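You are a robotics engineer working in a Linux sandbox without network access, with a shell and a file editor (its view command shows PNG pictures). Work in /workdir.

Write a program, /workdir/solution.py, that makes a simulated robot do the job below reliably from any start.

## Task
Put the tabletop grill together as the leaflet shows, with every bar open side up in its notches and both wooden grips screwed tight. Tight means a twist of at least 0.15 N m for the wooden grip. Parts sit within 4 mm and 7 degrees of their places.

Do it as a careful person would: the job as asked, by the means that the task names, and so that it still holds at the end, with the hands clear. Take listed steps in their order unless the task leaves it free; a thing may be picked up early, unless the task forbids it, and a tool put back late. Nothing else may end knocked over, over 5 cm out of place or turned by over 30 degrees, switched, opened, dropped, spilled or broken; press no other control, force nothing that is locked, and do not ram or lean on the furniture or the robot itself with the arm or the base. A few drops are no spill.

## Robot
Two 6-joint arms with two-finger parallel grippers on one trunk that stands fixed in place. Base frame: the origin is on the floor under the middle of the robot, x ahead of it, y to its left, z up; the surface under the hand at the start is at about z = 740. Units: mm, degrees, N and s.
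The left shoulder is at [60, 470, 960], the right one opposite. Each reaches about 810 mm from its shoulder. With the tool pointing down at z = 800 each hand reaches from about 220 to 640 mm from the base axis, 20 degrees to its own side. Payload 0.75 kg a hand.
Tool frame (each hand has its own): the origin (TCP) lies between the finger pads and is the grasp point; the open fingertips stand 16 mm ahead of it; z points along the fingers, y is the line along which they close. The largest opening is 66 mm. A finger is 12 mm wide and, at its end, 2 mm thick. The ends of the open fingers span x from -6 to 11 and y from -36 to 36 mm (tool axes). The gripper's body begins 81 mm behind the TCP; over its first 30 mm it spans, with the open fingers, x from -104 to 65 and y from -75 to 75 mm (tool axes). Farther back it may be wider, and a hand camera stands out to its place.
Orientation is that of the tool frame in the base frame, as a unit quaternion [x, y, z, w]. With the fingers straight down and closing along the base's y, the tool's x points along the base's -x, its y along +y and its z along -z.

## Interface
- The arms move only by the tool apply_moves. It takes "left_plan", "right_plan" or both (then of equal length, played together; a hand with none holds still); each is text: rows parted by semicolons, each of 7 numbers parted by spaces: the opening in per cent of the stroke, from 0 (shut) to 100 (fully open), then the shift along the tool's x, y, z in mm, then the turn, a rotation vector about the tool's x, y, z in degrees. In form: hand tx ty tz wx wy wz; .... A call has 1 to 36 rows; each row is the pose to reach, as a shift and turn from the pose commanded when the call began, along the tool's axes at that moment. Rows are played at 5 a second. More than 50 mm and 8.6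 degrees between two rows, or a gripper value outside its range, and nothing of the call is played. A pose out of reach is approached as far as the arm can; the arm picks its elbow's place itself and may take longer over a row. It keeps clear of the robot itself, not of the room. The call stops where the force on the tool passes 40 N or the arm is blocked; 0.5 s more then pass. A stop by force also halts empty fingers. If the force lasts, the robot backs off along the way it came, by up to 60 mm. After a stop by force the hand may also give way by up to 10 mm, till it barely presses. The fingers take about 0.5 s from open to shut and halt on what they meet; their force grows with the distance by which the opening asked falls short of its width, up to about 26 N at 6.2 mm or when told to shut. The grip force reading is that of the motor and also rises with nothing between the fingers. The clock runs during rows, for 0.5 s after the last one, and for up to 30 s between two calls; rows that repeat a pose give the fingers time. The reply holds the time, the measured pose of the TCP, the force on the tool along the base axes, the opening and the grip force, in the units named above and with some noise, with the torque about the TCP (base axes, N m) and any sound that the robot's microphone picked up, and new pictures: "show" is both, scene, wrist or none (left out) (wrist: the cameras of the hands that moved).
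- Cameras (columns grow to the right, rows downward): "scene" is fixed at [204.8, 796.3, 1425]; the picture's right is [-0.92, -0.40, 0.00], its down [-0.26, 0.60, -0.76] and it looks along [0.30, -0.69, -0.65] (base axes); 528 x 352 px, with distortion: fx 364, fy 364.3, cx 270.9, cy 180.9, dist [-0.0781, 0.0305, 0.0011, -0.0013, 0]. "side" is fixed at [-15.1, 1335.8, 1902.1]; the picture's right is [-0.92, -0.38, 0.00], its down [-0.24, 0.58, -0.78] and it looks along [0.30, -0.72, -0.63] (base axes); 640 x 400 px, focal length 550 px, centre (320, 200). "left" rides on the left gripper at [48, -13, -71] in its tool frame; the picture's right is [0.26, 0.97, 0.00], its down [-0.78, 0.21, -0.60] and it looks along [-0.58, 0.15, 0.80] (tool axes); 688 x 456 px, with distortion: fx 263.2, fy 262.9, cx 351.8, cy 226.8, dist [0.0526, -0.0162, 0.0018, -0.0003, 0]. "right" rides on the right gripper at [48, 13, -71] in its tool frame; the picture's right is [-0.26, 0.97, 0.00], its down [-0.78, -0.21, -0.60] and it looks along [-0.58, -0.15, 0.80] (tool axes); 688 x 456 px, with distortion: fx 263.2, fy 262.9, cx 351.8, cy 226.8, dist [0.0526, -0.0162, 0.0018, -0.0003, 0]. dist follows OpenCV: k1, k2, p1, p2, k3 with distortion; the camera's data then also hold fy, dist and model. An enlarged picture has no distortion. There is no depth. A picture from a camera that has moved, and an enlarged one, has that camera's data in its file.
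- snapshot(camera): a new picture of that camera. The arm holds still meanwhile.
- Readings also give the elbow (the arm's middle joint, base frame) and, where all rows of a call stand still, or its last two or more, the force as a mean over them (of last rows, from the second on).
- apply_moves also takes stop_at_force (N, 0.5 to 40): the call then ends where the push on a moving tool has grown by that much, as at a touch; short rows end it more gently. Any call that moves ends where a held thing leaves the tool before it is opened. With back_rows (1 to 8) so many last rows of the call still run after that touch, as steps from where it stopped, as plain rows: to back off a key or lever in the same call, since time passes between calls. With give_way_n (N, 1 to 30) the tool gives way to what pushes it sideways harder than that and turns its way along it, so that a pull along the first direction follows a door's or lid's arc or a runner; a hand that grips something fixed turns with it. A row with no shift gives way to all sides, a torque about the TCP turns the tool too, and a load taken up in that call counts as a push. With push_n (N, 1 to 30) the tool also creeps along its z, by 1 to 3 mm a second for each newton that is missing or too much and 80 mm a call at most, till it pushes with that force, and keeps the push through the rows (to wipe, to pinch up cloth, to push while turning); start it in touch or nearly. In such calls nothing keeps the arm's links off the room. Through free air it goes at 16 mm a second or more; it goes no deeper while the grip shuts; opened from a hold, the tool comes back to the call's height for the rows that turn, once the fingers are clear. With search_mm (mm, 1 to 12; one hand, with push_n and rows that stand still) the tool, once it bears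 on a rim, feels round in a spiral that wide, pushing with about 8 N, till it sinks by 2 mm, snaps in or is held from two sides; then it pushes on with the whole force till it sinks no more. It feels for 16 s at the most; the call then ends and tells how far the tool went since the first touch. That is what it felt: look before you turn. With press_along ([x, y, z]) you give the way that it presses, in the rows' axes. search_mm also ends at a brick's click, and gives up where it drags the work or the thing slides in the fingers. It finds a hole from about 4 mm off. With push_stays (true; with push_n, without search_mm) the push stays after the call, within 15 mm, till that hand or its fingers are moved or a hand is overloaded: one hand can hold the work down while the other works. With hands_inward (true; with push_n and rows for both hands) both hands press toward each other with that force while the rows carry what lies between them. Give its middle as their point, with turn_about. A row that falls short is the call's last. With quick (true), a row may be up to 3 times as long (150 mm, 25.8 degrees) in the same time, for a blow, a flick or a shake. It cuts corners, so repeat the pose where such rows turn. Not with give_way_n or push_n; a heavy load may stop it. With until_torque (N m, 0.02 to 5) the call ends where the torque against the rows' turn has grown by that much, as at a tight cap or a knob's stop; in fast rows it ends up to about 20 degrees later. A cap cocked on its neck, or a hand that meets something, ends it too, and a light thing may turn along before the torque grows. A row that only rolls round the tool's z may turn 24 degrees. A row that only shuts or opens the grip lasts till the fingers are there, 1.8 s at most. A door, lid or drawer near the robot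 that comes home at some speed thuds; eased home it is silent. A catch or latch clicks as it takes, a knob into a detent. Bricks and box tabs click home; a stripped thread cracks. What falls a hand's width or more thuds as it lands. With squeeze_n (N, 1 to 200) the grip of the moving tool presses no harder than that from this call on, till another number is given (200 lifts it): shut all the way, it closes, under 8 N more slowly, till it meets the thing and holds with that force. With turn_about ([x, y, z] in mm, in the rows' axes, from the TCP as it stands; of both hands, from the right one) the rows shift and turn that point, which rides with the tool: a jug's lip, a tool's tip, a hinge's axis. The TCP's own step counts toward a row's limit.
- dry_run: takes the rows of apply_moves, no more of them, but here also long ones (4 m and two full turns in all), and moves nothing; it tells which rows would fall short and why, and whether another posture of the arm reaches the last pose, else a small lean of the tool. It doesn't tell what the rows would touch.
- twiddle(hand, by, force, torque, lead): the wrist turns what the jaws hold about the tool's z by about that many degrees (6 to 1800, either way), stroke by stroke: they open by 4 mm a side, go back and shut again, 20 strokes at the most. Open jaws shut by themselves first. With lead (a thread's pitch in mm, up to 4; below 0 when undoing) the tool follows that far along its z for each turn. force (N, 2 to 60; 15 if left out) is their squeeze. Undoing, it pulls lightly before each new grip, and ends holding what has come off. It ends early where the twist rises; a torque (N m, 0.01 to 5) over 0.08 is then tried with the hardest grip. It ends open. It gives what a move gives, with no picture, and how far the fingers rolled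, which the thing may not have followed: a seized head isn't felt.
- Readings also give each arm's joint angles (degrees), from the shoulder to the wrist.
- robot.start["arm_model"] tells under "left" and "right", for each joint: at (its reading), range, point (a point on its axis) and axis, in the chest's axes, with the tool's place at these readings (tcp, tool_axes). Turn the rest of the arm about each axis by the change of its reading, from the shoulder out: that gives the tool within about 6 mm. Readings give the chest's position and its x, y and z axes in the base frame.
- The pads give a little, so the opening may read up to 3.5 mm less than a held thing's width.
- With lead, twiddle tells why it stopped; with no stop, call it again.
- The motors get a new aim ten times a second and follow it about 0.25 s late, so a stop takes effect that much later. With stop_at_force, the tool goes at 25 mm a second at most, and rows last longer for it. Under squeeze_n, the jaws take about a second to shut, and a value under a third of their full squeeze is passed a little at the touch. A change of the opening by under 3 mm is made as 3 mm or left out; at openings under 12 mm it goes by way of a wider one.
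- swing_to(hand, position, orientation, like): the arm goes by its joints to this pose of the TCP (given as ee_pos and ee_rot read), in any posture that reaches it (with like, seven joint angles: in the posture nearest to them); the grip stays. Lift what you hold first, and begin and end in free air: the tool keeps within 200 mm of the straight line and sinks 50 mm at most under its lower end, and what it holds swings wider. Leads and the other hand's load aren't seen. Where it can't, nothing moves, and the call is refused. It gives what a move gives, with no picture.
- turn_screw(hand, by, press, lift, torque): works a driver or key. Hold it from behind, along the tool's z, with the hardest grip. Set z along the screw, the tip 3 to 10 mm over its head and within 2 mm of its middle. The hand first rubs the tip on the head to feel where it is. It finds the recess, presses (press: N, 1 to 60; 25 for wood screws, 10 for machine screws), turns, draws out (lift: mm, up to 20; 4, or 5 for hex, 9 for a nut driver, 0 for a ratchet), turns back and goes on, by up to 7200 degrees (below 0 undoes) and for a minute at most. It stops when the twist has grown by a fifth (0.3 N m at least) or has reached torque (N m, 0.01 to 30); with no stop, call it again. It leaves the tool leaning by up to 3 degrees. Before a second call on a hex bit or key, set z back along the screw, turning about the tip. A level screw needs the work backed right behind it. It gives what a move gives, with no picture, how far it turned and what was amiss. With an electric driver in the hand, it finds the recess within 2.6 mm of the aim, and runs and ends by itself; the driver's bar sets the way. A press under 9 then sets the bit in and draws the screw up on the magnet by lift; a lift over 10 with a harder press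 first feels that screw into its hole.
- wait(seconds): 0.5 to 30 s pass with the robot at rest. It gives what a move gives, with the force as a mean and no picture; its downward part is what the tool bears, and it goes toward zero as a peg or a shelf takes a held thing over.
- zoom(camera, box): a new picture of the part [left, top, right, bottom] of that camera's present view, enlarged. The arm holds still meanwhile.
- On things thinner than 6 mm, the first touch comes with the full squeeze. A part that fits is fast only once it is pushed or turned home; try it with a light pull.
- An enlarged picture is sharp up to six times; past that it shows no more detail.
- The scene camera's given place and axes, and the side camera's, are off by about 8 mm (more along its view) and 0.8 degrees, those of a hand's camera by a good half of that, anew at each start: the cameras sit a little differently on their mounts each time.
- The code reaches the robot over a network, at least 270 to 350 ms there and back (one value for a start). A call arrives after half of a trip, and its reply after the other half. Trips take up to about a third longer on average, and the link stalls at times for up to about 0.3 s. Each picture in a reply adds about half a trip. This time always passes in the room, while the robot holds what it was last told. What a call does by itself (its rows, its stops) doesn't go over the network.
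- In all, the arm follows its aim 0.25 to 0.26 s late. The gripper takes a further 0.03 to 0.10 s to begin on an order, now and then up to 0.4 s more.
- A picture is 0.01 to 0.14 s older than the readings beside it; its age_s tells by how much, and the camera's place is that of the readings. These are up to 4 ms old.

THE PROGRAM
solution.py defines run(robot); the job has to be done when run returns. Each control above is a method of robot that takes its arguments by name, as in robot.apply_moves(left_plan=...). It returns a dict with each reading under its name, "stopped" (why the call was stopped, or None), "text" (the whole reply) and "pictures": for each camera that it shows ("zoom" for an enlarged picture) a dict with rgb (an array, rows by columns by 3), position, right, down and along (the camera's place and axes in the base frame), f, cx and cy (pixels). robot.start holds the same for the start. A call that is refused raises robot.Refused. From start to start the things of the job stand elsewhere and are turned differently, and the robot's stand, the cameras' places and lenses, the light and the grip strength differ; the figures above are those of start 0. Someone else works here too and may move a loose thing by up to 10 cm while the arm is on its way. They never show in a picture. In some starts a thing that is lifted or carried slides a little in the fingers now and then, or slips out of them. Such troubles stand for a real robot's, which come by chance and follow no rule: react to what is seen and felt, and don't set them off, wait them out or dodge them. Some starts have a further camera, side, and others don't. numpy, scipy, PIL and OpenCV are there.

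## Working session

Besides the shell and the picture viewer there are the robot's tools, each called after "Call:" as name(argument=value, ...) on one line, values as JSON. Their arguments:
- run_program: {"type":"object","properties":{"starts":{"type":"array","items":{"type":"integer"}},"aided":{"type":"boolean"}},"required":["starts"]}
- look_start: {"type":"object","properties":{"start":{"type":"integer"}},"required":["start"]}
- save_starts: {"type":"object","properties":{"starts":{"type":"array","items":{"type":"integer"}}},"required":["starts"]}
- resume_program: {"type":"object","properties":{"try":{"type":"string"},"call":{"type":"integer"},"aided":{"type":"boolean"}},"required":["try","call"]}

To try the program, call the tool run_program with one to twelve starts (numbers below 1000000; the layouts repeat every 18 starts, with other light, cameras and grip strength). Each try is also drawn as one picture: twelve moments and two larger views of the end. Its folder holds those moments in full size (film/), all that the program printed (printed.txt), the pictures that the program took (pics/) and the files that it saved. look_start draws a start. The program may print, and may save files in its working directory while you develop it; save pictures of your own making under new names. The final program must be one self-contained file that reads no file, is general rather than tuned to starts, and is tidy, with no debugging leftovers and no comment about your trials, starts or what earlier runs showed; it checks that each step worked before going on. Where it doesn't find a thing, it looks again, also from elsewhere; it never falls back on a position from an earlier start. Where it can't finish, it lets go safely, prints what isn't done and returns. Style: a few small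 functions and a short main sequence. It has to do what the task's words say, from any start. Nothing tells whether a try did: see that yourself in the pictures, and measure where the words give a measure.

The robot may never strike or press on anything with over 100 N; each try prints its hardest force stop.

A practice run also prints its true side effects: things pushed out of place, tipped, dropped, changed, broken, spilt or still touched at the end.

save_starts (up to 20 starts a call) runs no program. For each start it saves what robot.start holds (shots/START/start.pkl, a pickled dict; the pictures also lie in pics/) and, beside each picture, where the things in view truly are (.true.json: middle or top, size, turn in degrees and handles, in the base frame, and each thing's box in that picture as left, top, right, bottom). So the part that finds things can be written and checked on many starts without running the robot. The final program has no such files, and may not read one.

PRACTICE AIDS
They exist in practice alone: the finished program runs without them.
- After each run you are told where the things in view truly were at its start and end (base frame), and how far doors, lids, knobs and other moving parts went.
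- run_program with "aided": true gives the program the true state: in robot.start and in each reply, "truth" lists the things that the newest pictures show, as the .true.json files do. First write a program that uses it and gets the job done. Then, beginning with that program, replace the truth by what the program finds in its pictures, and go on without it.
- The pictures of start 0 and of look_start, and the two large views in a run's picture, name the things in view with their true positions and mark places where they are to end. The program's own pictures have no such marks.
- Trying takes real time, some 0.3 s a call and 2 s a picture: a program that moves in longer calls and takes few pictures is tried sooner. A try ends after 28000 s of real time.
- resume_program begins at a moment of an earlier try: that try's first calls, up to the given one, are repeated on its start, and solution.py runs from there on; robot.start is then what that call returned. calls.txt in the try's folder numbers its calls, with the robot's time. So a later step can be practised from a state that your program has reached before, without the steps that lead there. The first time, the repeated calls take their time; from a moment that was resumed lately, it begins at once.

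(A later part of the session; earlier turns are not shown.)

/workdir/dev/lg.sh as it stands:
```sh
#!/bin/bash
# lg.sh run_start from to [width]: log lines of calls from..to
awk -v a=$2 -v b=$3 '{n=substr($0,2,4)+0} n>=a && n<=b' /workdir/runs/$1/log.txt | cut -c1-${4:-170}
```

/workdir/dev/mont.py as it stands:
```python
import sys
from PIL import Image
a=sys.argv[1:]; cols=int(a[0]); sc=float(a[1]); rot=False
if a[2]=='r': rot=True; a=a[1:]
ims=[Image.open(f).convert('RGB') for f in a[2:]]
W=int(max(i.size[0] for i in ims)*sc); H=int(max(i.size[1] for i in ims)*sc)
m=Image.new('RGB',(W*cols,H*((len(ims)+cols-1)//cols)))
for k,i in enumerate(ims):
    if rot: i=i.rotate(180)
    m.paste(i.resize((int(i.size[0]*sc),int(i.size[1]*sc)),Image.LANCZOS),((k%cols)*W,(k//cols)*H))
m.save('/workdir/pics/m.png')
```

```bash
cd /workdir; dev/lg.sh 030_start111 857 1101 230 | grep -av "    move\|    nudge\|  roll \|    held" | cut -c1-200 | tail -110
```

```text
[ 958  1879] inserted 3.9 bearer7 [-0.23 -0.17 -0.04  2.9   0.82  3.88]
[ 958  1879] TROUBLE the bearer does not go in
[ 958  1879] route bearer7 1.6 left [ -0. -14.   0. -15.  -0. -15.] goal
[ 958  1879] lower bearer7
[ 961  1883]   see 961 left f275 firebox0:55/0.56/0.2 pan3:136/0.73/0.3 cup4:30/0.48/0.1 gutter5:145/0.77/0.1 bearer6!:70/0.32/0.2 bearer7!:48/0.35/1.1
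[ 964  1888]   see 964 right f469 firebox0!:459/0.44/2.6 board1:114/0.81/0.3 rack2:26/0.90/0.2 pan3!:53/0.38/0.3 cup4:124/0.39/0.2 gutter5:365/0.76/0.2 bearer6!:121/0.25/0.1 bearer7:218/0.79/7.2 bar8:
[ 964  1888] insert bearer7 c=[411.8  86.2 860.8] yaw=-90.4 tilt=4.2 seat1 [-0.43  4.22  0.36 -9.94  0.08 30.3 ]
[ 994  1919] inserted 2.5 bearer7 [-0.91 -0.3  -0.29  3.57 -0.93  2.5 ]
[ 994  1919] let_go c=[410.8  74.2 833.1] yaw=-91.0 tilt=0.9 seat1 [-0.91 -0.3  -0.29  3.57 -0.93  2.5 ]
[1001  1928]   see 999 left f275 firebox0!:273/0.37/0.8 board1:137/1.00/0.7 pan3:294/0.95/0.5 cup4:30/0.57/0.2 gutter5:244/0.91/0.5 bearer6!:120/0.24/0.2
[1001  1928]   see 1001 right f492 firebox0!:595/0.38/0.5 board1:102/0.80/0.1 rack2:27/0.74/0.1 pan3!:269/0.49/0.3 cup4:124/0.34/0.1 gutter5:363/0.69/0.2 bearer6!:224/0.25/0.2 bar8:43/0.93/0.2
[1001  1928]   hunt bearer7 2 c=[409.6  82.1 830.8] yaw=-89.4 tilt=0.5 seat1 [-0.3  -0.37  1.38 -4.46 -2.13  0.26]
[1001  1928] relocated bearer7 c=[409.6  82.1 830.8] yaw=-89.4 tilt=0.5 seat1 [-0.3  -0.37  1.38 -4.46 -2.13  0.26]
[1001  1928] PUT bearer7 c=[409.6  82.1 830.8] yaw=-89.4 tilt=0.5 seat1 [-0.3  -0.37  1.38 -4.46 -2.13  0.26]
[1001  1928] REEXAMINE bearer6 4 c=[512.2  76.  831. ] yaw=-90.8 tilt=0.4 seat0 [-0.37 -0.08 -0.03  0.16  0.48  0.33]
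[1004  1934]   see 1004 left f488 firebox0!:645/0.42/3.3 board1:91/0.63/1.4 rack2:45/0.98/0.3 pan3:427/0.93/0.7 cup4:50/0.38/0.1 gutter5:357/0.79/0.2 bearer6!:222/0.33/0.2 bearer7:256/0.90/0.6 grip15!
[1004  1934]   see 1004 left f488 firebox0!:685/0.36/0.5 board1:89/0.63/0.2 rack2:45/0.96/0.3 pan3:426/0.94/0.3 cup4:52/0.37/0.1 gutter5:354/0.79/0.2 bearer7:256/0.92/0.1 grip15!:84/0.13/0.0 grip16!:4
[1004  1934]   hunt bearer6 1 c=[519.4  75.3 829.2] yaw=-87.0 tilt=10.5 seat0 [ 8.74  5.75  3.3  -1.24 10.56 -1.1 ]
[1004  1934] relocated bearer6 c=[519.4  75.3 829.2] yaw=-87.0 tilt=10.5 seat0 [ 8.74  5.75  3.3  -1.24 10.56 -1.1 ]
[1004  1934] REEXAMINE grip15 5 c=[445.9 245.3 784.9] yaw=-60.7 tilt=0.1 seat0 [-0.16  0.07  0.08 -0.47 -0.33  0.96]
[1007  1940]   see 1007 left f664 firebox0!:97/0.06/0.0 rack2:73/0.60/1.0 pan3!:43/0.35/0.1 bearer7:53/0.81/0.5 bar8:172/0.71/0.4 bar9:59/0.75/0.0 grip15!:81/0.07/0.0
[1007  1940]   see 1007 left f664 firebox0!:121/0.09/0.0 rack2:73/0.81/0.3 pan3!:52/0.36/0.1 bearer7:53/0.80/0.2 bar8:172/0.74/0.2 bar9:59/0.75/0.0
[1007  1940]   hunt grip15 1 c=[438.  251.6 786.6] yaw=-60.7 tilt=0.4 seat0 [-0.27 -0.23  0.03 -9.75 -4.23  2.6 ]
[1007  1940] relocated grip15 c=[438.  251.6 786.6] yaw=-60.7 tilt=0.4 seat0 [-0.27 -0.23  0.03 -9.75 -4.23  2.6 ]
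[1007  1940] REEXAMINE grip16 5 c=[441.8 -91.  785.2] yaw=59.2 tilt=0.5 seat1 [-0.36  0.25 -0.02 -0.14 -0.06  1.06]
[1010  1946]   see 1010 right f657 firebox0!:148/0.16/0.3 board1:73/0.85/0.3 bearer7:39/0.85/0.1 grip16!:78/0.23/0.2
[1010  1946]   see 1010 right f657 firebox0!:171/0.13/0.1 board1:73/0.84/0.1 bearer7:39/0.85/0.0
[1010  1946]   hunt grip16 1 c=[444.4 -84.  788.1] yaw=59.3 tilt=0.3 seat1 [0.13 0.24 0.03 7.21 1.4  3.97]
[1010  1946] relocated grip16 c=[444.4 -84.  788.1] yaw=59.3 tilt=0.3 seat1 [0.13 0.24 0.03 7.21 1.4  3.97]
[1010  1946] route bearer7 5.6 left [  0.  -8.   0. -15.   0. -21.] goal
[1010  1946] pick bearer7 c=[409.   82.1 831.3] yaw=-89.0 tilt=0.1 seat1 [ 0.02 -0.1   1.77 -4.59 -2.61  0.7 ]
[1015  1960]   see 1015 left f275 firebox0!:353/0.46/1.4 board1:225/0.98/0.8 pan3:305/0.95/0.3 cup4:36/0.31/0.1 gutter5:272/0.86/0.4 bearer6!:123/0.36/2.4 bearer7:171/0.80/1.4
[1021  1968] picked w 3.8 [ 0.   -0.02  0.   -0.93  0.   -1.34]
[1021  1968] lower bearer7
[1024  1972]   see 1024 left f275 firebox0:51/0.54/0.4 pan3:135/0.87/0.3 cup4:29/0.74/0.2 gutter5:146/0.95/0.3 bearer6!:74/0.28/1.3 bearer7:48/0.91/0.5
[1028  1984]   see 1028 right f440 firebox0!:466/0.47/6.5 board1:88/0.54/0.1 rack2:104/0.60/0.5 pan3:218/0.74/0.2 cup4:116/0.45/0.1 gutter5:369/0.75/0.3 bearer6!:103/0.17/3.2 bearer7:227/0.86/1.3 bar8
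[1028  1984] insert bearer7 c=[409.8  78.3 854.3] yaw=-91.0 tilt=0.8 seat1 [-0.57 -0.57 -0.19 -0.63 -1.95 23.72]
[1053  2010] inserted 1.9 bearer7 [ 0.21 -0.11  0.11  0.78 -1.7   1.94]
[1053  2010] let_go c=[409.8  76.7 832.5] yaw=-90.7 tilt=0.3 seat1 [ 0.21 -0.11  0.11  0.78 -1.7   1.94]
[1060  2019]   see 1058 left f275 firebox0!:368/0.47/0.9 board1:220/0.99/0.3 pan3:299/0.92/0.2 cup4:35/0.29/0.0 gutter5:273/0.88/0.3 bearer6!:118/0.25/3.6 grip16!:27/0.38/0.1
[1060  2019]   see 1060 right f471 firebox0!:615/0.31/0.3 board1:100/0.56/0.1 rack2:103/0.58/0.4 pan3!:379/0.32/0.5 cup4:109/0.41/0.1 gutter5:371/0.75/0.3 bearer6!:173/0.23/2.4 bar8:250/0.98/0.4 bar9:
[1060  2019]   hunt bearer7 2 c=[409.   82.4 830.4] yaw=-89.2 tilt=0.4 seat1 [ 0.01 -0.38  1.53 -4.99 -2.79 -0.2 ]
[1060  2019] relocated bearer7 c=[409.   82.4 830.4] yaw=-89.2 tilt=0.4 seat1 [ 0.01 -0.38  1.53 -4.99 -2.79 -0.2 ]
[1060  2019] PUT bearer7 c=[409.   82.4 830.4] yaw=-89.2 tilt=0.4 seat1 [ 0.01 -0.38  1.53 -4.99 -2.79 -0.2 ]
[1060  2019] REEXAMINE firebox0 3 c=[444.2  76.8 787.6] yaw=-90.8 tilt=0.0
[1063  2026]   see 1063 left f433 firebox0!:553/0.41/3.7 board1:82/0.82/0.3 rack2:36/1.00/0.5 pan3:403/0.83/0.7 gutter5:435/0.95/0.3 bearer6:186/0.60/0.2 bearer7:255/0.89/0.7 bar8:27/1.00/0.3 grip15:7
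[1063  2026]   see 1063 left f433 board1:103/0.76/0.1 rack2:36/1.00/0.2 bar8:27/1.00/0.1
[1063  2026]   hunt firebox0 1 c=[441.2  84.3 787.6] yaw=-89.1 tilt=0.0
[1063  2026] relocated firebox0 c=[441.2  84.3 787.6] yaw=-89.1 tilt=0.0
[1063  2026] route bearer6 5.1 left [  0.  -8.   0.  15.   0. -21.] goal
[1063  2026] route bearer7 inf left [  0. -40.   0.  30.   0. -17.] goal
[1063  2026] pick bearer6 c=[516.3  84.7 829.3] yaw=-85.5 tilt=10.5 seat0 [ 8.99  5.37  3.16 -0.99 10.43 -1.01]
[1066  2033]   see 1066 left f275 firebox0:240/0.82/0.6 board1:205/0.89/0.6 pan3:227/0.74/4.6 gutter5:90/0.89/5.9 bearer6!:169/0.31/6.8 bearer7!:53/0.37/2.7
[1068  2035]   see 1068 left f392 firebox0:175/0.81/0.3 board1:91/0.67/0.3 pan3:205/0.74/0.8 bearer6:174/0.43/7.8
[1068  2035] TROUBLE no room for the grasp
[1068  2035] route bearer6 7.1 left [  0. -16.   0.   0.   0. -15.] goal
[1068  2035] route bearer7 inf left [  0. -40.   0.  30.   0. -17.] goal
[1068  2035] pick bearer6 c=[523.8  83.8 829.9] yaw=-87.2 tilt=10.8 seat0 [ 9.21  5.67  1.34  0.31 18.36 -0.45]
[1071  2040]   see 1071 left f275 firebox0:204/0.77/0.2 board1:206/0.90/0.2 pan3:210/0.78/0.6 gutter5:58/0.83/0.2 bearer6:169/0.44/0.8 bearer7:47/0.56/2.4
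[1079  2050] picked w 4.2 [ 0.    0.89  0.   -0.47  0.   -0.3 ]
[1079  2050] lower bearer6
[1080  2052] STOPPED apply_moves stopped in row 6 (left hand): the force on the tool passed its limit at 103 N (the readings are from after the stop); the commanded pose is now the measured one
[1080  2052]   text apply_moves ['stops so far: 1, the hardest at 103 N', 'stopped in row 6 (left hand): the force on the tool passed its limit at 103 N (the readings are from after the stop); the com
[1080  2052] TROUBLE stopped in row 6 (left hand): the force on the tool passed its limit at 103 N (the readings are from after the stop); the commanded pose is now the measured one
[1080  2052] route bearer6 1.8 left [  0. -17.   0.   0.   0. -15.] goal
[1080  2052] lower bearer6
[1081  2053]   text swing_to ['heard: thud, thud', 'stops so far: 1, the hardest at 103 N']
[1082  2055] STOPPED apply_moves stopped in row 7 (left hand): the force on the tool passed its limit at 40 N (the readings are from after the stop); the commanded pose is now the measured one
[1082  2055]   text apply_moves ['heard: thud', 'stops so far: 2, the hardest at 103 N', 'stopped in row 7 (left hand): the force on the tool passed its limit at 40 N (the readings are from after the 
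[1082  2055] TROUBLE stopped in row 7 (left hand): the force on the tool passed its limit at 40 N (the readings are from after the stop); the commanded pose is now the measured one
[1082  2055] route bearer6 1.8 left [  0. -17.   0.   0.   0. -15.] goal
[1082  2055] PUT_BACK bearer6
[1082  2055] lower bearer6
[1083  2057] STOPPED swing_to stopped (left hand): the held thing left the tool; the commanded pose is now the measured one
[1083  2057]   text swing_to ['stops so far: 2, the hardest at 103 N', 'stopped (left hand): the held thing left the tool; the commanded pose is now the measured one']
[1083  2057] TROUBLE stopped (left hand): the held thing left the tool; the commanded pose is now the measured one
[1084  2058]   text apply_moves ['stops so far: 2, the hardest at 103 N']
[1085  2060]   text apply_moves ['stops so far: 2, the hardest at 103 N']
[1086  2062]   text apply_moves ['stops so far: 2, the hardest at 103 N']
[1086  2062] FIND bearer6 (np.float64(517.8048394360145), np.float64(110.1999615312122))
[1087  2064]   text swing_to ['stops so far: 2, the hardest at 103 N']
[1088  2066]   text apply_moves ['stops so far: 2, the hardest at 103 N']
[1089  2067]   text wait ['stops so far: 2, the hardest at 103 N']
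[1090  2067]   see 1090 left f458 firebox0:584/0.62/6.7 board1:124/0.66/2.6 pan3:417/0.68/1.8 gutter5!:165/0.54/3.6 bearer7:210/0.88/0.7 grip16:37/0.86/2.1
[1090  2067]   hunt bearer6 3 c=[513.   87.2 831.4] yaw=-88.1 tilt=1.6 seat0 [ 1.42 -0.66  0.58  2.65 10.3   0.76]
[1090  2067] route bearer6 inf left [  0. -40.   0.  30.   0. -17.] goal
[1090  2067] route bearer7 inf left [  0. -40.   0.  30.   0. -17.] goal
[1090  2067] SHOVE bearer6 c=[513.   87.2 831.4] yaw=-88.1 tilt=1.6 seat0 [ 1.42 -0.66  0.58  2.65 10.3   0.76]
[1090  2067] shove left [520.43 217.58 839.34] [ 0. -0. -1.] [-66.9  -2.2   0. ]
[1091  2074]   text apply_moves ['stops so far: 2, the hardest at 103 N']
[1092  2075]   text wait ['stops so far: 2, the hardest at 103 N']
[1093  2075]   see 1093 left f275 firebox0:530/0.67/2.3 board1:256/0.64/1.7 pan3:266/0.63/0.3 gutter5!:56/0.44/0.5 bearer6!:245/0.11/0.9 bearer7:52/0.60/0.2
[1094  2077]   text wait ['stops so far: 2, the hardest at 103 N']
[1095  2077]   see 1095 left f357 firebox0:527/0.80/0.7 board1:134/0.93/0.7 pan3:309/0.59/0.5 gutter5!:36/0.04/0.2 bearer6!:248/0.13/1.5 bearer7:53/0.69/0.1
[1095  2077]   see 1095 left f357 firebox0:530/0.80/0.4 board1:133/0.97/0.3 pan3:306/0.62/0.3 gutter5!:36/0.02/0.1 bearer7:53/0.67/0.1
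[1095  2077]   hunt bearer6 1 lost
[1095  2077]   hunt bearer6 3 lost
[1095  2077]   hunt bearer6 3 c=[518.3 109.  851.8] yaw=93.2 tilt=12.5 seat0 [ -3.06 -12.13   0.93  20.56 -18.3   21.59]
[1095  2077] VERIFY bearer6 [519.08 112.88 833.71] 0.98
[1096  2084]   text apply_moves ['stops so far: 2, the hardest at 103 N']
[1097  2085]   text wait ['stops so far: 2, the hardest at 103 N']
[1098  2085]   see 1098 left f487 firebox0:520/0.86/1.9 board1:59/0.51/0.0 rack2:108/0.58/0.1 pan3:391/0.74/0.6 cup4:32/0.94/1.1 gutter5!:225/0.23/1.8 bearer7:159/0.94/0.4 bar8:287/0.80/0.4 bar9:165/0
[1099  2089]   text apply_moves ['stops so far: 2, the hardest at 103 N']
[1100  2091]   text wait ['stops so far: 2, the hardest at 103 N']
[1101  2091]   see 1101 left f443 firebox0:570/0.89/1.2 rack2:64/0.66/0.2 pan3:389/0.80/0.4 gutter5!:255/0.15/0.3 bearer7:246/0.81/0.6 bar8:142/0.97/0.1 bar9:122/0.97/0.2 bar10:36/0.94/0.1 grip16:78/0
[1101  2091]   hunt bearer6 11 c=[521.1  82.3 819.1] yaw=89.9 tilt=11.9 seat0 [ -9.3    7.28  -1.41 -12.69 -22.56 -11.16]
[1101  2091] verified True c=[521.1  82.3 819.1] yaw=89.9 tilt=11.9 seat0 [ -9.3    7.28  -1.41 -12.69 -22.56 -11.16]
[1101  2091] relocated bearer6 c=[521.1  82.3 819.1] yaw=89.9 tilt=11.9 seat0 [ -9.3    7.28  -1.41 -12.69 -22.56 -11.16]
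[1101  2091] TROUBLE the bearer has moved
[1101  2091] REEXAMINE gutter5 3 c=[364.1  87.6 827.4] yaw=93.2 tilt=1.0 seat0 [ 0.    0.95  1.3   0.14 -0.35  0.75]
```

```bash
cd /workdir; dev/lg.sh 030_start111 1069 1086 260 | cut -c1-260; sed -n 1079,1086p runs/030_start111/calls.txt | cut -c1-900; ls runs/030_start111/film; ls runs/030_start111 | grep "v10[6-9]"
```

```text
[1069  2039]     move left 2 err [ 0.3   0.56 -0.14] 0.16 dq [-0.05 -0.    0.02 -0.03  0.01 -0.19] F [16.4, -14.4, 0.9] w 65.7
[1071  2040]   see 1071 left f275 firebox0:204/0.77/0.2 board1:206/0.90/0.2 pan3:210/0.78/0.6 gutter5:58/0.83/0.2 bearer6:169/0.44/0.8 bearer7:47/0.56/2.4
[1072  2042]     move left 4 err [-0.01  0.89 -0.6 ] 0.29 dq [-0.06  0.12 -0.16 -0.02  0.33 -0.06] F [-13.6, 12.6, 0.2] w 17.6
[1073  2044]     nudge left moved [ 2.95 -3.73 -9.89] err [ 0.9  -0.7   1.48] max 1.2 elbow 57 F [-0.1, 1.6, 3.5]
[1074  2045]     nudge left moved [  1.07  -1.42 -10.71] err [ 0.11 -0.2   1.21] max 0.3 elbow 57 F [-8.6, 8.4, 1.3]
[1075  2046]     nudge left moved [ 0.1  -0.41 -9.02] err [-1.23  0.84 -0.38] max 1.7 elbow 56 F [-12.9, 11.3, 1.4]
[1076  2047]     nudge left moved [ 1.2  -2.24 -0.83] err [ 0.03 -1.54 -1.18] max 1.6 elbow 56 F [-10.0, 8.9, 1.8]
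[1077  2048]     nudge left moved [ 0.68  3.62 -0.27] err [ 0.59  2.26 -1.5 ] max 2.5 elbow 55 F [-15.0, 13.0, 0.0]
[1078  2049]     nudge left moved [-0.27 -3.13  1.  ] err [ 0.22 -1.11 -0.47] max 1.2 elbow 55 F [-14.0, 11.6, 0.2]
[1079  2050] picked w 4.2 [ 0.    0.89  0.   -0.47  0.   -0.3 ]
[1079  2050] lower bearer6
[1080  2052] STOPPED apply_moves stopped in row 6 (left hand): the force on the tool passed its limit at 103 N (the readings are from after the stop); the commanded pose is now the measured one
[1080  2052]   text apply_moves ['stops so far: 1, the hardest at 103 N', 'stopped in row 6 (left hand): the force on the tool passed its limit at 103 N (the readings are from after the stop); the commanded pose is now the measured one']
[1080  2052] TROUBLE stopped in row 6 (left hand): the force on the tool passed its limit at 103 N (the readings are from after the stop); the commanded pose is now the measured one
[1080  2052] route bearer6 1.8 left [  0. -17.   0.   0.   0. -15.] goal
[1080  2052] lower bearer6
[1081  2053]   text swing_to ['heard: thud, thud', 'stops so far: 1, the hardest at 103 N']
[1082  2055] STOPPED apply_moves stopped in row 7 (left hand): the force on the tool passed its limit at 40 N (the readings are from after the stop); the commanded pose is now the measured one
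[1082  2055]   text apply_moves ['heard: thud', 'stops so far: 2, the hardest at 103 N', 'stopped in row 7 (left hand): the force on the tool passed its limit at 40 N (the readings are from after the stop); the commanded pose is now the measured one']
[1082  2055] TROUBLE stopped in row 7 (left hand): the force on the tool passed its limit at 40 N (the readings are from after the stop); the commanded pose is now the measured one
[1082  2055] route bearer6 1.8 left [  0. -17.   0.   0.   0. -15.] goal
[1082  2055] PUT_BACK bearer6
[1082  2055] lower bearer6
[1083  2057] STOPPED swing_to stopped (left hand): the held thing left the tool; the commanded pose is now the measured one
[1083  2057]   text swing_to ['stops so far: 2, the hardest at 103 N', 'stopped (left hand): the held thing left the tool; the commanded pose is now the measured one']
[1083  2057] TROUBLE stopped (left hand): the held thing left the tool; the commanded pose is now the measured one
[1084  2058]   text apply_moves ['stops so far: 2, the hardest at 103 N']
[1085  2060]   text apply_moves ['stops so far: 2, the hardest at 103 N']
[1085  2060]     move left 6 err [-1.22  0.57 -6.63] 0.83 dq [ 0.    0.68 -0.06  0.05  0.21 -0.02] F [-0.8, 0.4, -5.9] w 8.0
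[1086  2062]   text apply_moves ['stops so far: 2, the hardest at 103 N']
[1086  2062]     move left 4 err [-0.84  0.53 -6.71] 1.03 dq [ 0.04  0.87 -0.42 -0.11  0.56  0.1 ] F [-2.7, 2.2, -7.7] w 65.9
[1086  2062] FIND bearer6 (np.float64(517.8048394360145), np.float64(110.1999615312122))
1079 2050.1 s apply_moves
1080 2052.0 s apply_moves
1081 2053.2 s swing_to
1082 2055.4 s apply_moves
1083 2056.8 s swing_to
1084 2058.2 s apply_moves
1085 2060.5 s apply_moves
1086 2062.2 s apply_moves
00_0s.png
01_46s.png
02_156s.png
03_270s.png
04_419s.png
05_627s.png
06_949s.png
07_1186s.png
08_1465s.png
09_1803s.png
10_2216s.png
11_2624s.png
v1060.jpg
v1063.jpg
v1066.jpg
v1068.jpg
v1071.jpg
v1090.jpg
v1093.jpg
v1095.jpg
v1098.jpg
```

```bash
cd /workdir; python3 dev/mont.py 2 1 runs/030_start111/v1063.jpg runs/030_start111/v1071.jpg runs/030_start111/v1090.jpg runs/030_start111/v1098.jpg; ls pics | head
```

```text
a.png
b.png
bar1.png
bar2.png
bearer2.png
board.png
cup1.png
gutter1.png
m.png
m1.png
```

View /workdir/pics/m.png

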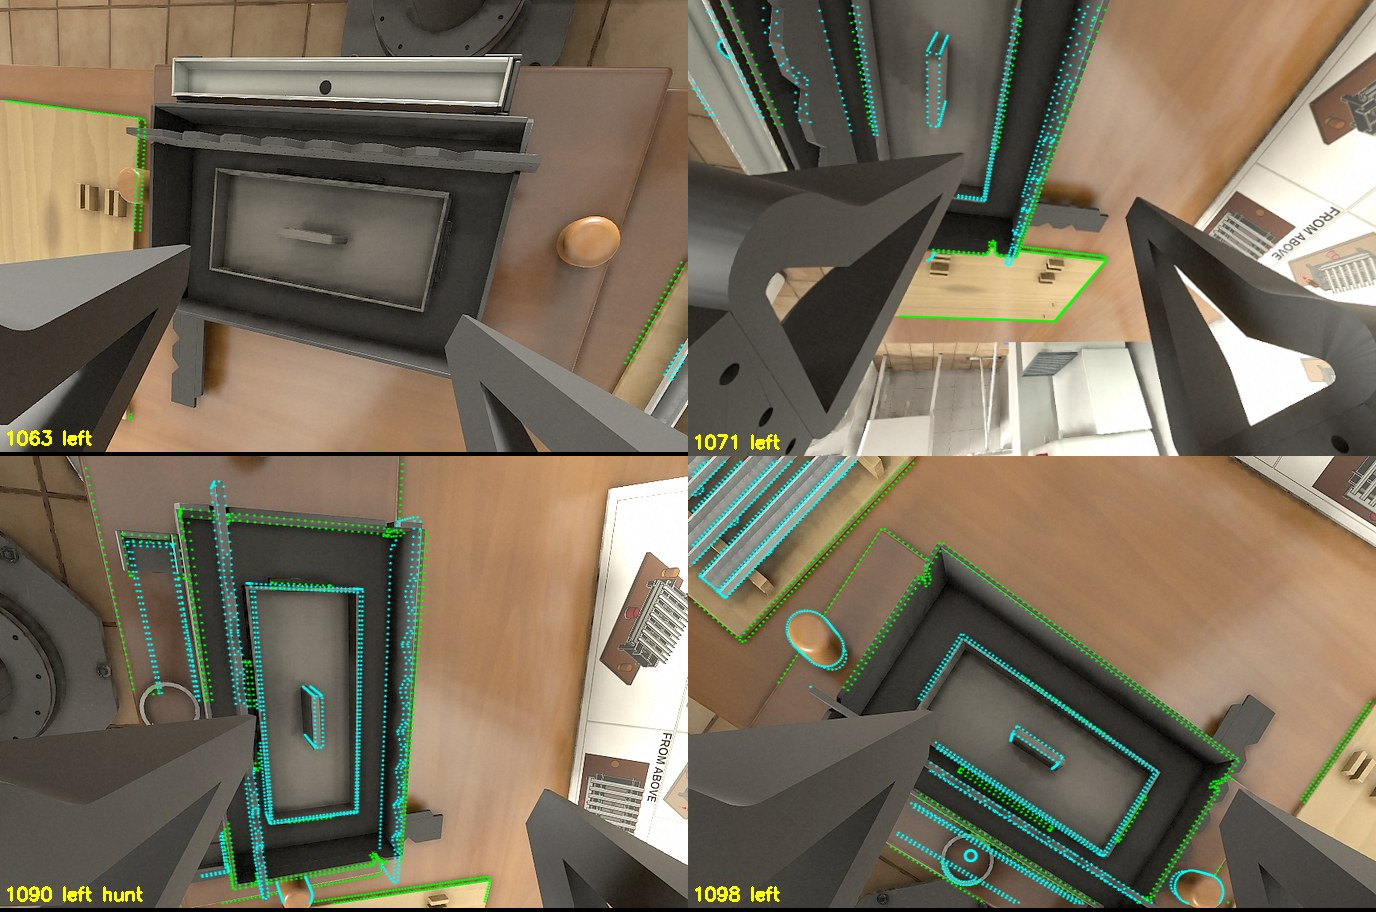

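```bash
cd /workdir; cat src/c_vision.py; for s in 115 117 122; do echo == $s; grep -a "STOPPED\|TROUBLE\|DROPPING\|edge\|SHOVE\|shove \|verified" runs/030_start$s/log.txt | grep -av "torque grew" | cut -c1-150 | head -40; done
```

```text
# ---------------------------------------------------------------- pictures

class Picture:
    """A hand camera's picture without distortion or colour cast. Poses given to it are in the camera's axes."""

    def __init__(self, data, cast=0):
        rgb, size = data["rgb"], data["rgb"].shape[1::-1]
        lens = np.array([[data["f"], 0, data["cx"]], [0, data.get("fy", data["f"]), data["cy"]], [0, 0, 1]])
        if "dist" in data:
            straight = cv2.getOptimalNewCameraMatrix(lens, np.array(data["dist"]), size, 0)[0]
            rgb, lens = cv2.undistort(rgb, lens, np.array(data["dist"]), None, straight), straight
        self.rgb, self.size, self.focal, self.centre = rgb, np.array(size), lens.diagonal()[:2], lens[:2, 2]
        self.log, self.blind = cv2.GaussianBlur(np.log(rgb.astype(np.float32) + 20) - cast, (0, 0), 0.8), 0

    def project(self, points):
        return self.focal * points[..., :2] / np.maximum(points[..., 2:], 1) + self.centre

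    def shows(self, points, border=4):
        pixels = self.project(points)
        return (points[..., 2] > 20) & (pixels > border).all(-1) & (pixels < self.size - 1 - border).all(-1)

    def at(self, image, pixels, border=cv2.BORDER_CONSTANT):
        """Reads an image at a table of pixels."""
        parts = np.array_split(pixels.astype(np.float32), 1 + len(pixels) // 30000)
        return np.concatenate([cv2.remap(image, part, None, cv2.INTER_LINEAR, borderMode=border) for part in parts])

    def normals(self, points, along):
        tangent = unit(self.project(points + 0.1 * along) - self.project(points))
        return tangent[..., ::-1] * (-1, 1)

    @functools.lru_cache(24)
    def field(self, blur):
        """How clearly an edge runs through each pixel, as a vector at twice the angle of its normal."""
        if blur:
            return cv2.GaussianBlur(self.field(0), (0, 0), blur)
        gx, gy = (cv2.Sobel(self.log, cv2.CV_32F, *order) / 4 for order in ((1, 0), (0, 1)))
        doubled = np.dstack([(gx * gx - gy * gy).sum(2), (2 * gx * gy).sum(2)]) * (1 - self.blind)
        return unit(doubled) * np.clip((np.sqrt(norm(doubled, axis=2, keepdims=True)) - 0.03) / 0.2, 0, 1)

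    def without(self, pixels):
        """A copy that is blind to the edges at these pixels."""
        picture, mask = copy.copy(self), np.zeros(self.size[::-1], np.uint8)
        mask[tuple(np.round(pixels).astype(int).clip(0, self.size - 1).T[::-1])] = 1
        picture.blind = cv2.dilate(mask, np.ones((5, 5), np.uint8))[..., None]
        return picture

    def rate(self, pixels, normals, blur):
        """For each row of pixels, how well the picture's edges agree with the given normals."""
        doubled = np.stack([normals[..., 0] ** 2 - normals[..., 1] ** 2, 2 * normals.prod(-1)], -1)
        return (self.at(self.field(blur), pixels) * doubled.astype(np.float32)).sum(-1).mean(-1)

    def tint(self, points, weights):
        """How well the colours at each row of points suit a thing, from -1 to 1."""
        colours = self.at(self.log, self.project(points))
        return (np.clip(colours @ weights[:3] + weights[3], -1, 1) * self.shows(points)).mean(-1)

    def nearest_edges(self, pixels, normals, reach):
        """How far along its normal each pixel's nearest edge lies, and how clear it is (0 to 1)."""
        steps = np.arange(-reach - 2, reach + 3)
        across = pixels[:, None] + normals[:, None] * steps[:, None]
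        profile = np.mean([self.at(self.log, across + t * normals[:, None, ::-1] * (1, -1), cv2.BORDER_REPLICATE)
                           for t in (-3, -1.5, 0, 1.5, 3)], 0)
        slope = norm(profile[:, 2:] - profile[:, :-2], axis=2)
        peaks = (slope[:, 1:-1] >= slope[:, :-2]) & (slope[:, 1:-1] > slope[:, 2:])
        best = (np.minimum(slope[:, 1:-1], 0.3) * peaks * np.exp(-2 * (steps[2:-2] / reach) ** 2)).argmax(1)
        rows = np.arange(len(best))
        a, b, c = (slope[rows, best + k] for k in range(3))
        offset = steps[2:-2][best] + np.clip(0.5 * (a - c) / (a - 2 * b + c - 1e-9), -0.5, 0.5)
        return offset, np.clip((b - 0.025) / 0.1, 0, 1) * peaks[rows, best]

    def slopes(self, pose, points):
        """How the pixels of a shape's points move with a small step of the shape."""
        moved = carry(pose @ frame(1e-3 * np.eye(6)), points)
        return np.moveaxis(self.project(moved) - self.project(carry(pose, points)), 0, -1) * 1e3


def unhidden(picture, points, screens):
    """Indices of the points that the picture shows; screens are (shape, pose, margin) that may hide them."""
    shown = np.flatnonzero(picture.shows(points))
    for screen, place, margin in screens:
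        own, eye = carry(inv(place), points[shown]), inv(place)[:3, 3]
        near = np.flatnonzero(norm(np.cross(unit(own - eye), screen.middle - eye), axis=1) < screen.radius + margin)
        if len(near):
            shown = np.delete(shown, near[screen.hides(own[near], eye, margin)])
    return shown


def visible(picture, shape, pose, screens):
    shown = shape.seen_from(inv(pose)[:3, 3])
    return shown[unhidden(picture, carry(pose, shape.points[shown]), screens)]


def sweep(picture, shape, shown, pose, doubt):
    """Tries many poses drawn with the covariance doubt, then ever closer round the best ones."""
    shown = shown[:160]
    points, root = carry(pose, shape.points[shown]), np.linalg.cholesky(doubt)
    pixels, normals = picture.project(points), picture.normals(points, shape.along[shown] @ pose[:3, :3].T)
    moves = (picture.slopes(pose, shape.points[shown]) @ root).astype(np.float32)
    spread = np.sqrt((moves ** 2).sum((1, 2)).mean())
    draws, scale = np.zeros((1, 6)), 1.3
    while scale * spread > 0.5:
        blur = np.clip(np.round(scale * spread / 3) / 2, 0.5, 4)
        children = np.repeat(draws, (int(min(3000, 300 * spread)) if len(draws) == 1 else 750) // len(draws), 0)
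        draws = np.concatenate([draws, children + scale * RANDOM.normal(size=children.shape)])
        shifted = pixels + (draws.astype(np.float32) @ moves.reshape(-1, 6).T).reshape(len(draws), -1, 2)
        score = picture.rate(shifted, normals, blur)
        score -= 0.006 * abs(score.max()) * (draws ** 2).sum(1)
        draws, scale = draws[np.argsort(-score)[:25]], scale * 0.45
    return pose @ frame(root @ draws[0]), norm(moves @ draws[0], axis=1).mean()


def align(picture, shape, pose, doubt, screens=()):
    """Fits a shape's edges near a pose; None where too little of it shows."""
    start, prior, moved = pose, inv(doubt), np.inf
    for share in (1, 0.15, 0):
        if moved > 2:
            shown = visible(picture, shape, pose, screens)
        if len(shown) < 12:
            return None
        if share and moved > 8:
            pose, moved = sweep(picture, shape, shown, pose, share * doubt)
    for reach in (4, 3, 3):
        points = carry(pose, shape.points[shown])
        normals = picture.normals(points, shape.along[shown] @ pose[:3, :3].T)
        offset, clarity = picture.nearest_edges(picture.project(points), normals, reach)
        J = np.einsum("ni,nij->nj", normals, picture.slopes(pose, shape.points[shown]))
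        scale = picture.focal[0] / points[:, 2]
        trust, step = clarity * np.minimum(1, 0.6 * scale) / (6 + scale ** 2), np.zeros(6)
        for _ in range(3):
            weight = trust / (1 + ((offset - J @ step) / (0.4 * reach)) ** 2) ** 2
            information, pull = J.T @ (J * weight[:, None]), J.T @ (weight * offset)
            step = solve(information + prior, pull - prior @ step_of(inv(start) @ pose))
        pose = pose @ frame(step)
    met = clarity * (abs(offset - J @ step) < 1 + 0.15 * scale)
    return Fit(pose, met.mean(), len(shown), information, pull - information @ step)


== 115
[  36    99] verified True c=[ 312.9 -329.7  766.4] yaw=174.1 tilt=0.5
[  43   119] verified True c=[ 466.3 -306.5  765.1] yaw=10.8 tilt=0.3
[  50   142] verified True c=[ 398.1 -232.7  756.5] yaw=-179.9 tilt=0.1
[  56   166] verified True c=[ 512.6 -355.   762. ] yaw=6.2 tilt=90.2
[  56   166] edge 190.35883618633247
[ 158   368] DROPPING grip16 c=[ 511.8 -355.2  786.1] yaw=-156.6 tilt=90.2
[ 161   372] TROUBLE dropped for practice
[ 174   397] verified True c=[ 512.  -354.8  762.3] yaw=-170.3 tilt=89.8
[ 244   548] DROPPING cup4 c=[ 425.5 -230.1  836.8] yaw=39.4 tilt=0.2
[ 247   554] TROUBLE dropped for practice
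[ 260   578] verified True c=[ 428.1 -227.   782.3] yaw=2.6 tilt=0.3
[ 303   661] DROPPING pan3 c=[ 365.1 -287.3  878.3] yaw=27.6 tilt=15.6
[ 306   664] TROUBLE dropped for practice
[ 319   688] verified True c=[ 357.  -288.8  797.8] yaw=27.5 tilt=21.8
[ 409   850] DROPPING gutter5 c=[391.8 135.2 891.9] yaw=-159.6 tilt=5.5
[ 412   853] TROUBLE dropped for practice
[ 430   896] verified True c=[382.5 131.1 830.8] yaw=32.2 tilt=147.6 seat0 [147.6    0.23  -0.41  -6.7  -33.6   19.43]
[ 430   896] SHOVE gutter5 c=[382.5 131.1 830.8] yaw=32.2 tilt=147.6 seat0 [147.6    0.23  -0.41  -6.7  -33.6   19.43]
[ 430   896] shove left [473.66 202.11 830.74] [-0.1  -0.06 -0.99] [-59.41 -37.43   0.  ]
[ 451   936] TROUBLE no grease gutter could be taken to its place
[ 463   965] verified False lost
[ 472   995] verified True c=[409.7 134.  821. ] yaw=34.2 tilt=92.3 seat0 [ 92.3    0.78   2.57  17.59 -41.68   3.04]
[ 478  1024] TROUBLE no room for the grasp
[ 497  1072] TROUBLE the fingers shut to 0.8 mm on the grease gutter
[ 509  1101] verified True c=[393.6  98.9 836.6] yaw=33.1 tilt=85.8
[ 521  1132] TROUBLE the fingers shut to 0.0 mm on the grease gutter
[ 533  1163] verified False lost
[ 548  1210] verified True c=[389.9 145.  834.4] yaw=-147.7 tilt=41.7 seat0 [41.63 -0.25  0.25 -6.8  35.59  9.88]
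[ 561  1238] TROUBLE the fingers shut to 0.0 mm on the grease gutter
[ 573  1269] verified True c=[391.5 122.2 808.7] yaw=34.4 tilt=75.3 seat0 [ 75.01  -8.08   9.25  -3.76 -42.14 -11.77]
[ 578  1294] TROUBLE the grease gutter has moved
[ 578  1294] SHOVE gutter5 c=[396.2 130.4 807.7] yaw=31.9 tilt=72.5 seat0 [ 72.48  -1.31   0.63   4.62 -37.74 -13.16]
[ 578  1294] TROUBLE the fingers cannot get at the grease gutter
[ 578  1294] SHOVE gutter5 c=[396.2 130.4 807.7] yaw=31.9 tilt=72.5 seat0 [ 72.48  -1.31   0.63   4.62 -37.74 -13.16]
[ 578  1294] TROUBLE the fingers cannot get at the grease gutter
[ 578  1294] SHOVE gutter5 c=[396.2 130.4 807.7] yaw=31.9 tilt=72.5 seat0 [ 72.48  -1.31   0.63   4.62 -37.74 -13.16]
[ 578  1294] TROUBLE the fingers cannot get at the grease gutter
[1119  2228] SHOVE gutter5 c=[396.2 130.5 807.5] yaw=32.7 tilt=71.2 seat0 [ 71.19  -0.23   0.88   4.87 -37.99 -13.5 ]
[1119  2228] TROUBLE the fingers cannot get at the grease gutter
[1119  2228] SHOVE gutter5 c=[396.2 130.5 807.5] yaw=32.7 tilt=71.2 seat0 [ 71.19  -0.23   0.88   4.87 -37.99 -13.5 ]
== 117
[  36   104] verified True c=[ 331.9 -411.7  766.6] yaw=-1.8 tilt=0.1
[  43   124] verified True c=[ 460.8 -411.6  765.2] yaw=7.7 tilt=0.1
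[  49   146] verified True c=[ 395.2 -335.8  756.8] yaw=-1.9 tilt=0.2
[  61   190] verified True c=[503.  454.6 746.6] yaw=-168.3 tilt=60.1
[  61   190] edge 195.90969216117978
[ 141   371] DROPPING cup4 c=[ 473.8 -344.   830.7] yaw=38.2 tilt=3.3
[ 144   377] TROUBLE dropped for practice
[ 157   404] verified True c=[ 652.2 -306.9  757.1] yaw=-87.1 tilt=90.4
[ 157   404] SHOVE cup4 c=[ 652.2 -306.9  757.1] yaw=-87.1 tilt=90.4
[ 157   404] shove right [ 632.91 -331.97  757.17] [ 0.14  0.39 -0.91] [ 8.92 25.11  0.  ]
[ 171   438] TROUBLE no grease cup could be taken to its place
[ 181   462] verified True c=[ 661.3 -304.8  757. ] yaw=15.0 tilt=90.0
[ 181   462] SHOVE cup4 c=[ 661.3 -304.8  757. ] yaw=15.0 tilt=90.0
[ 181   462] shove right [ 637.35 -325.91  752.63] [ 0.2   0.2  -0.96] [17.54 17.51  0.  ]
[ 196   498] TROUBLE no grease cup could be taken to its place
[ 205   516] verified True c=[ 677.7 -301.4  757.1] yaw=-96.2 tilt=90.2
[ 205   516] SHOVE cup4 c=[ 677.7 -301.4  757.1] yaw=-96.2 tilt=90.2
[ 205   516] shove right [ 668.57 -326.4   761.54] [ 0.35  0.47 -0.81] [14.89 20.35  0.  ]
[ 219   547] TROUBLE no grease cup could be taken to its place
[ 229   572] verified True c=[ 678.3 -285.4  757. ] yaw=-87.2 tilt=90.3
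[ 229   572] SHOVE cup4 c=[ 678.3 -285.4  757. ] yaw=-87.2 tilt=90.3
[ 229   572] shove right [ 653.52 -300.73  757.09] [ 0.13  0.62 -0.78] [27.98 -6.04  0.  ]
[ 243   605] TROUBLE no grease cup could be taken to its place
[ 253   627] verified True c=[ 690.8 -284.3  756.8] yaw=-57.3 tilt=90.1
[ 253   627] SHOVE cup4 c=[ 690.8 -284.3  756.8] yaw=-57.3 tilt=90.1
[ 253   627] TROUBLE the fingers cannot get at the grease cup
[ 253   627] SHOVE cup4 c=[ 690.8 -284.3  756.8] yaw=-57.3 tilt=90.1
[ 253   627] shove right [ 696.27 -309.67  749.53] [ 0.4   0.57 -0.72] [-38.27  26.62   0.  ]
[ 269   661] TROUBLE no grease cup could be taken to its place
[ 298   717] TROUBLE the fingers shut to 0.0 mm on the grease gutter
[ 307   736] verified True c=[ 344.6 -406.9  756.9] yaw=-1.7 tilt=0.1
[ 316   762] DROPPING gutter5 c=[ 418.2 -215.4  863.9] yaw=43.8 tilt=0.1
[ 319   766] TROUBLE dropped for practice
[ 332   792] verified True c=[ 413.5 -203.7  783.4] yaw=-145.6 tilt=11.3
[ 391   899] DROPPING bearer6 c=[484.9  -9.7 907.7] yaw=89.9 tilt=0.4
[ 394   903] TROUBLE dropped for practice
[ 448   993] DROPPING bearer7 c=[ 395.4 -293.   829.8] yaw=-1.6 tilt=0.6
[ 451   997] TROUBLE dropped for practice
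[ 464  1024] verified True c=[ 394.5 -313.9  755.9] yaw=-1.8 tilt=106.8
[ 665  1435] TROUBLE the bar does not go in
== 122
[  36    99] verified True c=[ 399.7 -447.   767.1] yaw=-3.3 tilt=0.4
[  42   116] verified True c=[ 519.9 -429.6  765.2] yaw=3.2 tilt=0.2
[  49   138] verified True c=[ 464.  -372.4  756.7] yaw=-3.3 tilt=0.5
[  59   177] verified True c=[ 510.7 -489.6  762.2] yaw=89.5 tilt=91.0
[  59   177] edge 234.41365447386949
[ 245   543] DROPPING cup4 c=[281.4 116.7 835.5] yaw=45.1 tilt=0.4
[ 248   548] TROUBLE dropped for practice
[ 261   577] verified True c=[280.7 117.4 757.1] yaw=-21.0 tilt=0.2
[ 864  1615] DROPPING grip16 c=[287.7  41.1 843.5] yaw=137.5 tilt=0.4 seat1 [-0.07 -0.36  0.21  1.68 -0.57 59.41]
[ 867  1619] TROUBLE dropped for practice
[ 927  1771] verified False lost
[ 945  1816] verified False lost
[1039  2033] verified False lost
[1057  2077] verified False lost
[1115  2231] TROUBLE no wooden grip could be taken to its place
[1195  2440] TROUBLE no wooden grip could be taken to its place
[1210  2479] verified False lost
[1283  2682] TROUBLE no wooden grip could be taken to its place
[1298  2722] verified False lost
[1323  2788] verified False lost
[1380  2942] verified False lost
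[1380  2942] TROUBLE no wooden grip could be taken to its place
[1450  3126] verified False lost
[1463  3159] verified False lost
[1473  3184] TROUBLE no wooden grip could be taken to its place
[1555  3409] TROUBLE no wooden grip could be taken to its place
[1571  3455] verified False lost
[1644  3665] TROUBLE no wooden grip could be taken to its place
[1693  3781] verified False lost
[1747  3920] TROUBLE no wooden grip could be taken to its place
[1813  4092] verified False lost
[1823  4118] verified False lost
[1838  4158] TROUBLE no wooden grip could be taken to its place
[1920  4378] TROUBLE no wooden grip could be taken to its place
```

```bash
cd /workdir; dev/lg.sh 030_start111 486 900 200 | grep -av "    move\|    nudge\|  roll \|    held\|  see \|route\|  text" | grep -a "bearer6\|bearer7\|TROUBLE\|shove" | cut -c1-170 | head -70
```

```text
[ 486   948] TROUBLE dropped for practice
[ 489   954] FIND bearer7 (np.float64(504.18266096105515), np.float64(-23.092519889291964))
[ 493   960]   hunt bearer7 3 c=[424.   78.  830.5] yaw=-89.9 tilt=0.9 seat1 [-0.96  0.03  0.79 -0.49 10.68 -0.03]
[ 493   960] pick bearer7 c=[424.   78.  830.5] yaw=-89.9 tilt=0.9 seat1 [-0.96  0.03  0.79 -0.49 10.68 -0.03]
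[ 498   970]   hunt bearer7 1 lost
[ 498   970]   hunt bearer7 3 lost
[ 498   970]   hunt bearer7 3 lost
[ 498   970] FIND bearer7 (np.float64(423.6562153922293), np.float64(78.05788766367375))
[ 501   976]   hunt bearer7 3 lost
[ 501   976]   hunt bearer7 3 lost
[ 505   987]   hunt bearer7 3 lost
[ 505   987]   hunt bearer7 3 lost
[ 505   987]   hunt bearer7 10 lost
[ 508   999]   hunt bearer7 3 c=[418.   78.9 830.6] yaw=-90.7 tilt=1.1 seat1 [ 1.08 -0.16  0.05 -1.32  5.57  0.12]
[ 508   999] relocated bearer7 c=[418.   78.9 830.6] yaw=-90.7 tilt=1.1 seat1 [ 1.08 -0.16  0.05 -1.32  5.57  0.12]
[ 520  1018] TROUBLE the fingers shut to 0.0 mm on the bearer
[ 520  1018] FIND bearer7 (np.float64(418.61960800153787), np.float64(78.55167192496495))
[ 523  1023]   hunt bearer7 3 lost
[ 523  1023]   hunt bearer7 3 lost
[ 526  1030]   hunt bearer7 3 lost
[ 526  1030]   hunt bearer7 3 lost
[ 526  1030]   hunt bearer7 10 c=[519.4  70.3 820.7] yaw=102.3 tilt=142.7 seat0 [   8.3  -147.85  -31.91   15.09    0.11   23.35]
[ 526  1030] VERIFY bearer7 [512.64  61.32 835.4 ] -0.8
[ 532  1048]   hunt bearer7 8 lost
[ 532  1048]   hunt bearer7 10 lost
[ 535  1059]   hunt bearer7 3 c=[421.3  77.5 830.6] yaw=-90.9 tilt=0.4 seat1 [ 0.37  0.11 -0.21  0.03  9.08  0.12]
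[ 535  1059] pick bearer7 c=[421.3  77.5 830.6] yaw=-90.9 tilt=0.4 seat1 [ 0.37  0.11 -0.21  0.03  9.08  0.12]
[ 547  1083] TROUBLE the fingers shut to 0.0 mm on the bearer
[ 547  1083] FIND bearer7 (np.float64(426.39891262431536), np.float64(77.19326116319588))
[ 550  1087]   hunt bearer7 3 lost
[ 550  1087]   hunt bearer7 3 lost
[ 553  1095]   hunt bearer7 3 lost
[ 553  1095]   hunt bearer7 3 lost
[ 553  1095]   hunt bearer7 10 c=[535.7 134.6 834. ] yaw=91.4 tilt=147.3
[ 553  1095] VERIFY bearer7 [530.11 126.28 849.59] -0.84
[ 559  1112]   hunt bearer7 11 lost
[ 559  1112]   hunt bearer7 10 c=[534.9  67.3 787.6] yaw=86.5 tilt=152.7 seat0 [152.92  -2.77  -5.01  -7.44 -14.36  -8.  ]
[ 559  1112] pick bearer6 c=[ 542.4 -193.1  766.9] yaw=-1.8 tilt=0.1
[ 568  1139] lower bearer6
[ 578  1168] insert bearer6 c=[511.5  73.7 851.8] yaw=-90.7 tilt=0.8 seat0 [-0.44 -0.68  0.03  2.94 -0.88 21.26]
[ 587  1178] inserted 0.2 bearer6 [-0.14  0.19 -0.09  0.09  0.51  0.23]
[ 594  1186]   hunt bearer6 2 c=[512.7  76.3 831. ] yaw=-90.7 tilt=0.5 seat0 [ 0.44 -0.05  0.    0.14  0.54  0.4 ]
[ 594  1186] relocated bearer6 c=[512.7  76.3 831. ] yaw=-90.7 tilt=0.5 seat0 [ 0.44 -0.05  0.    0.14  0.54  0.4 ]
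[ 594  1186] PUT bearer6 c=[512.7  76.3 831. ] yaw=-90.7 tilt=0.5 seat0 [ 0.44 -0.05  0.    0.14  0.54  0.4 ]
[ 594  1186] SHOVE bearer7 c=[534.9  67.8 788. ] yaw=86.7 tilt=152.8 seat0 [152.95  -2.77  -3.85  -7.28 -14.32  -7.6 ]
[ 594  1186] TROUBLE the fingers cannot get at the bearer
[ 594  1186] SHOVE bearer7 c=[534.9  67.8 788. ] yaw=86.7 tilt=152.8 seat0 [152.95  -2.77  -3.85  -7.28 -14.32  -7.6 ]
[ 594  1186] TROUBLE the fingers cannot get at the bearer
[ 594  1186] SHOVE bearer7 c=[534.9  67.8 788. ] yaw=86.7 tilt=152.8 seat0 [152.95  -2.77  -3.85  -7.28 -14.32  -7.6 ]
[ 594  1186] shove right [547.41 -63.69 777.63] [ 0.03  0.44 -0.9 ] [-68.47   4.     0.  ]
[ 600  1203]   hunt bearer7 1 lost
[ 600  1203]   hunt bearer7 3 lost
[ 600  1203]   hunt bearer7 3 lost
[ 600  1203] FIND bearer7 (np.float64(526.4904180283086), np.float64(68.926784739421))
[ 603  1211]   hunt bearer7 3 lost
[ 603  1211]   hunt bearer7 3 lost
[ 606  1219]   hunt bearer7 3 lost
[ 606  1219]   hunt bearer7 3 c=[511.2 -82.5 763.4] yaw=15.9 tilt=91.8
[ 606  1219] VERIFY bearer7 [506.15 -64.69 763.95] -0.03
[ 612  1233]   hunt bearer7 8 c=[511.2 -81.3 764.8] yaw=15.6 tilt=92.0
[ 612  1233] relocated bearer7 c=[511.2 -81.3 764.8] yaw=15.6 tilt=92.0
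[ 612  1233] TROUBLE the bearer has moved
[ 612  1233] SHOVE bearer7 c=[511.2 -81.3 764.8] yaw=15.6 tilt=92.0
[ 612  1233] shove right [516.9  -98.79 763.19] [-0.21  0.75 -0.63] [-43.01 -11.99   0.  ]
[ 629  1269] TROUBLE no bearer could be taken to its place
[ 629  1269] FIND bearer7 (np.float64(506.0708997575854), np.float64(-63.18633008374819))
[ 633  1278]   hunt bearer7 3 lost
[ 633  1278]   hunt bearer7 2 c=[506.  -79.5 765.6] yaw=12.3 tilt=90.5
[ 633  1278] VERIFY bearer7 [502.07 -61.41 765.79] -0.01
[ 639  1290]   hunt bearer7 11 c=[506.2 -79.2 765.7] yaw=12.3 tilt=93.5
```

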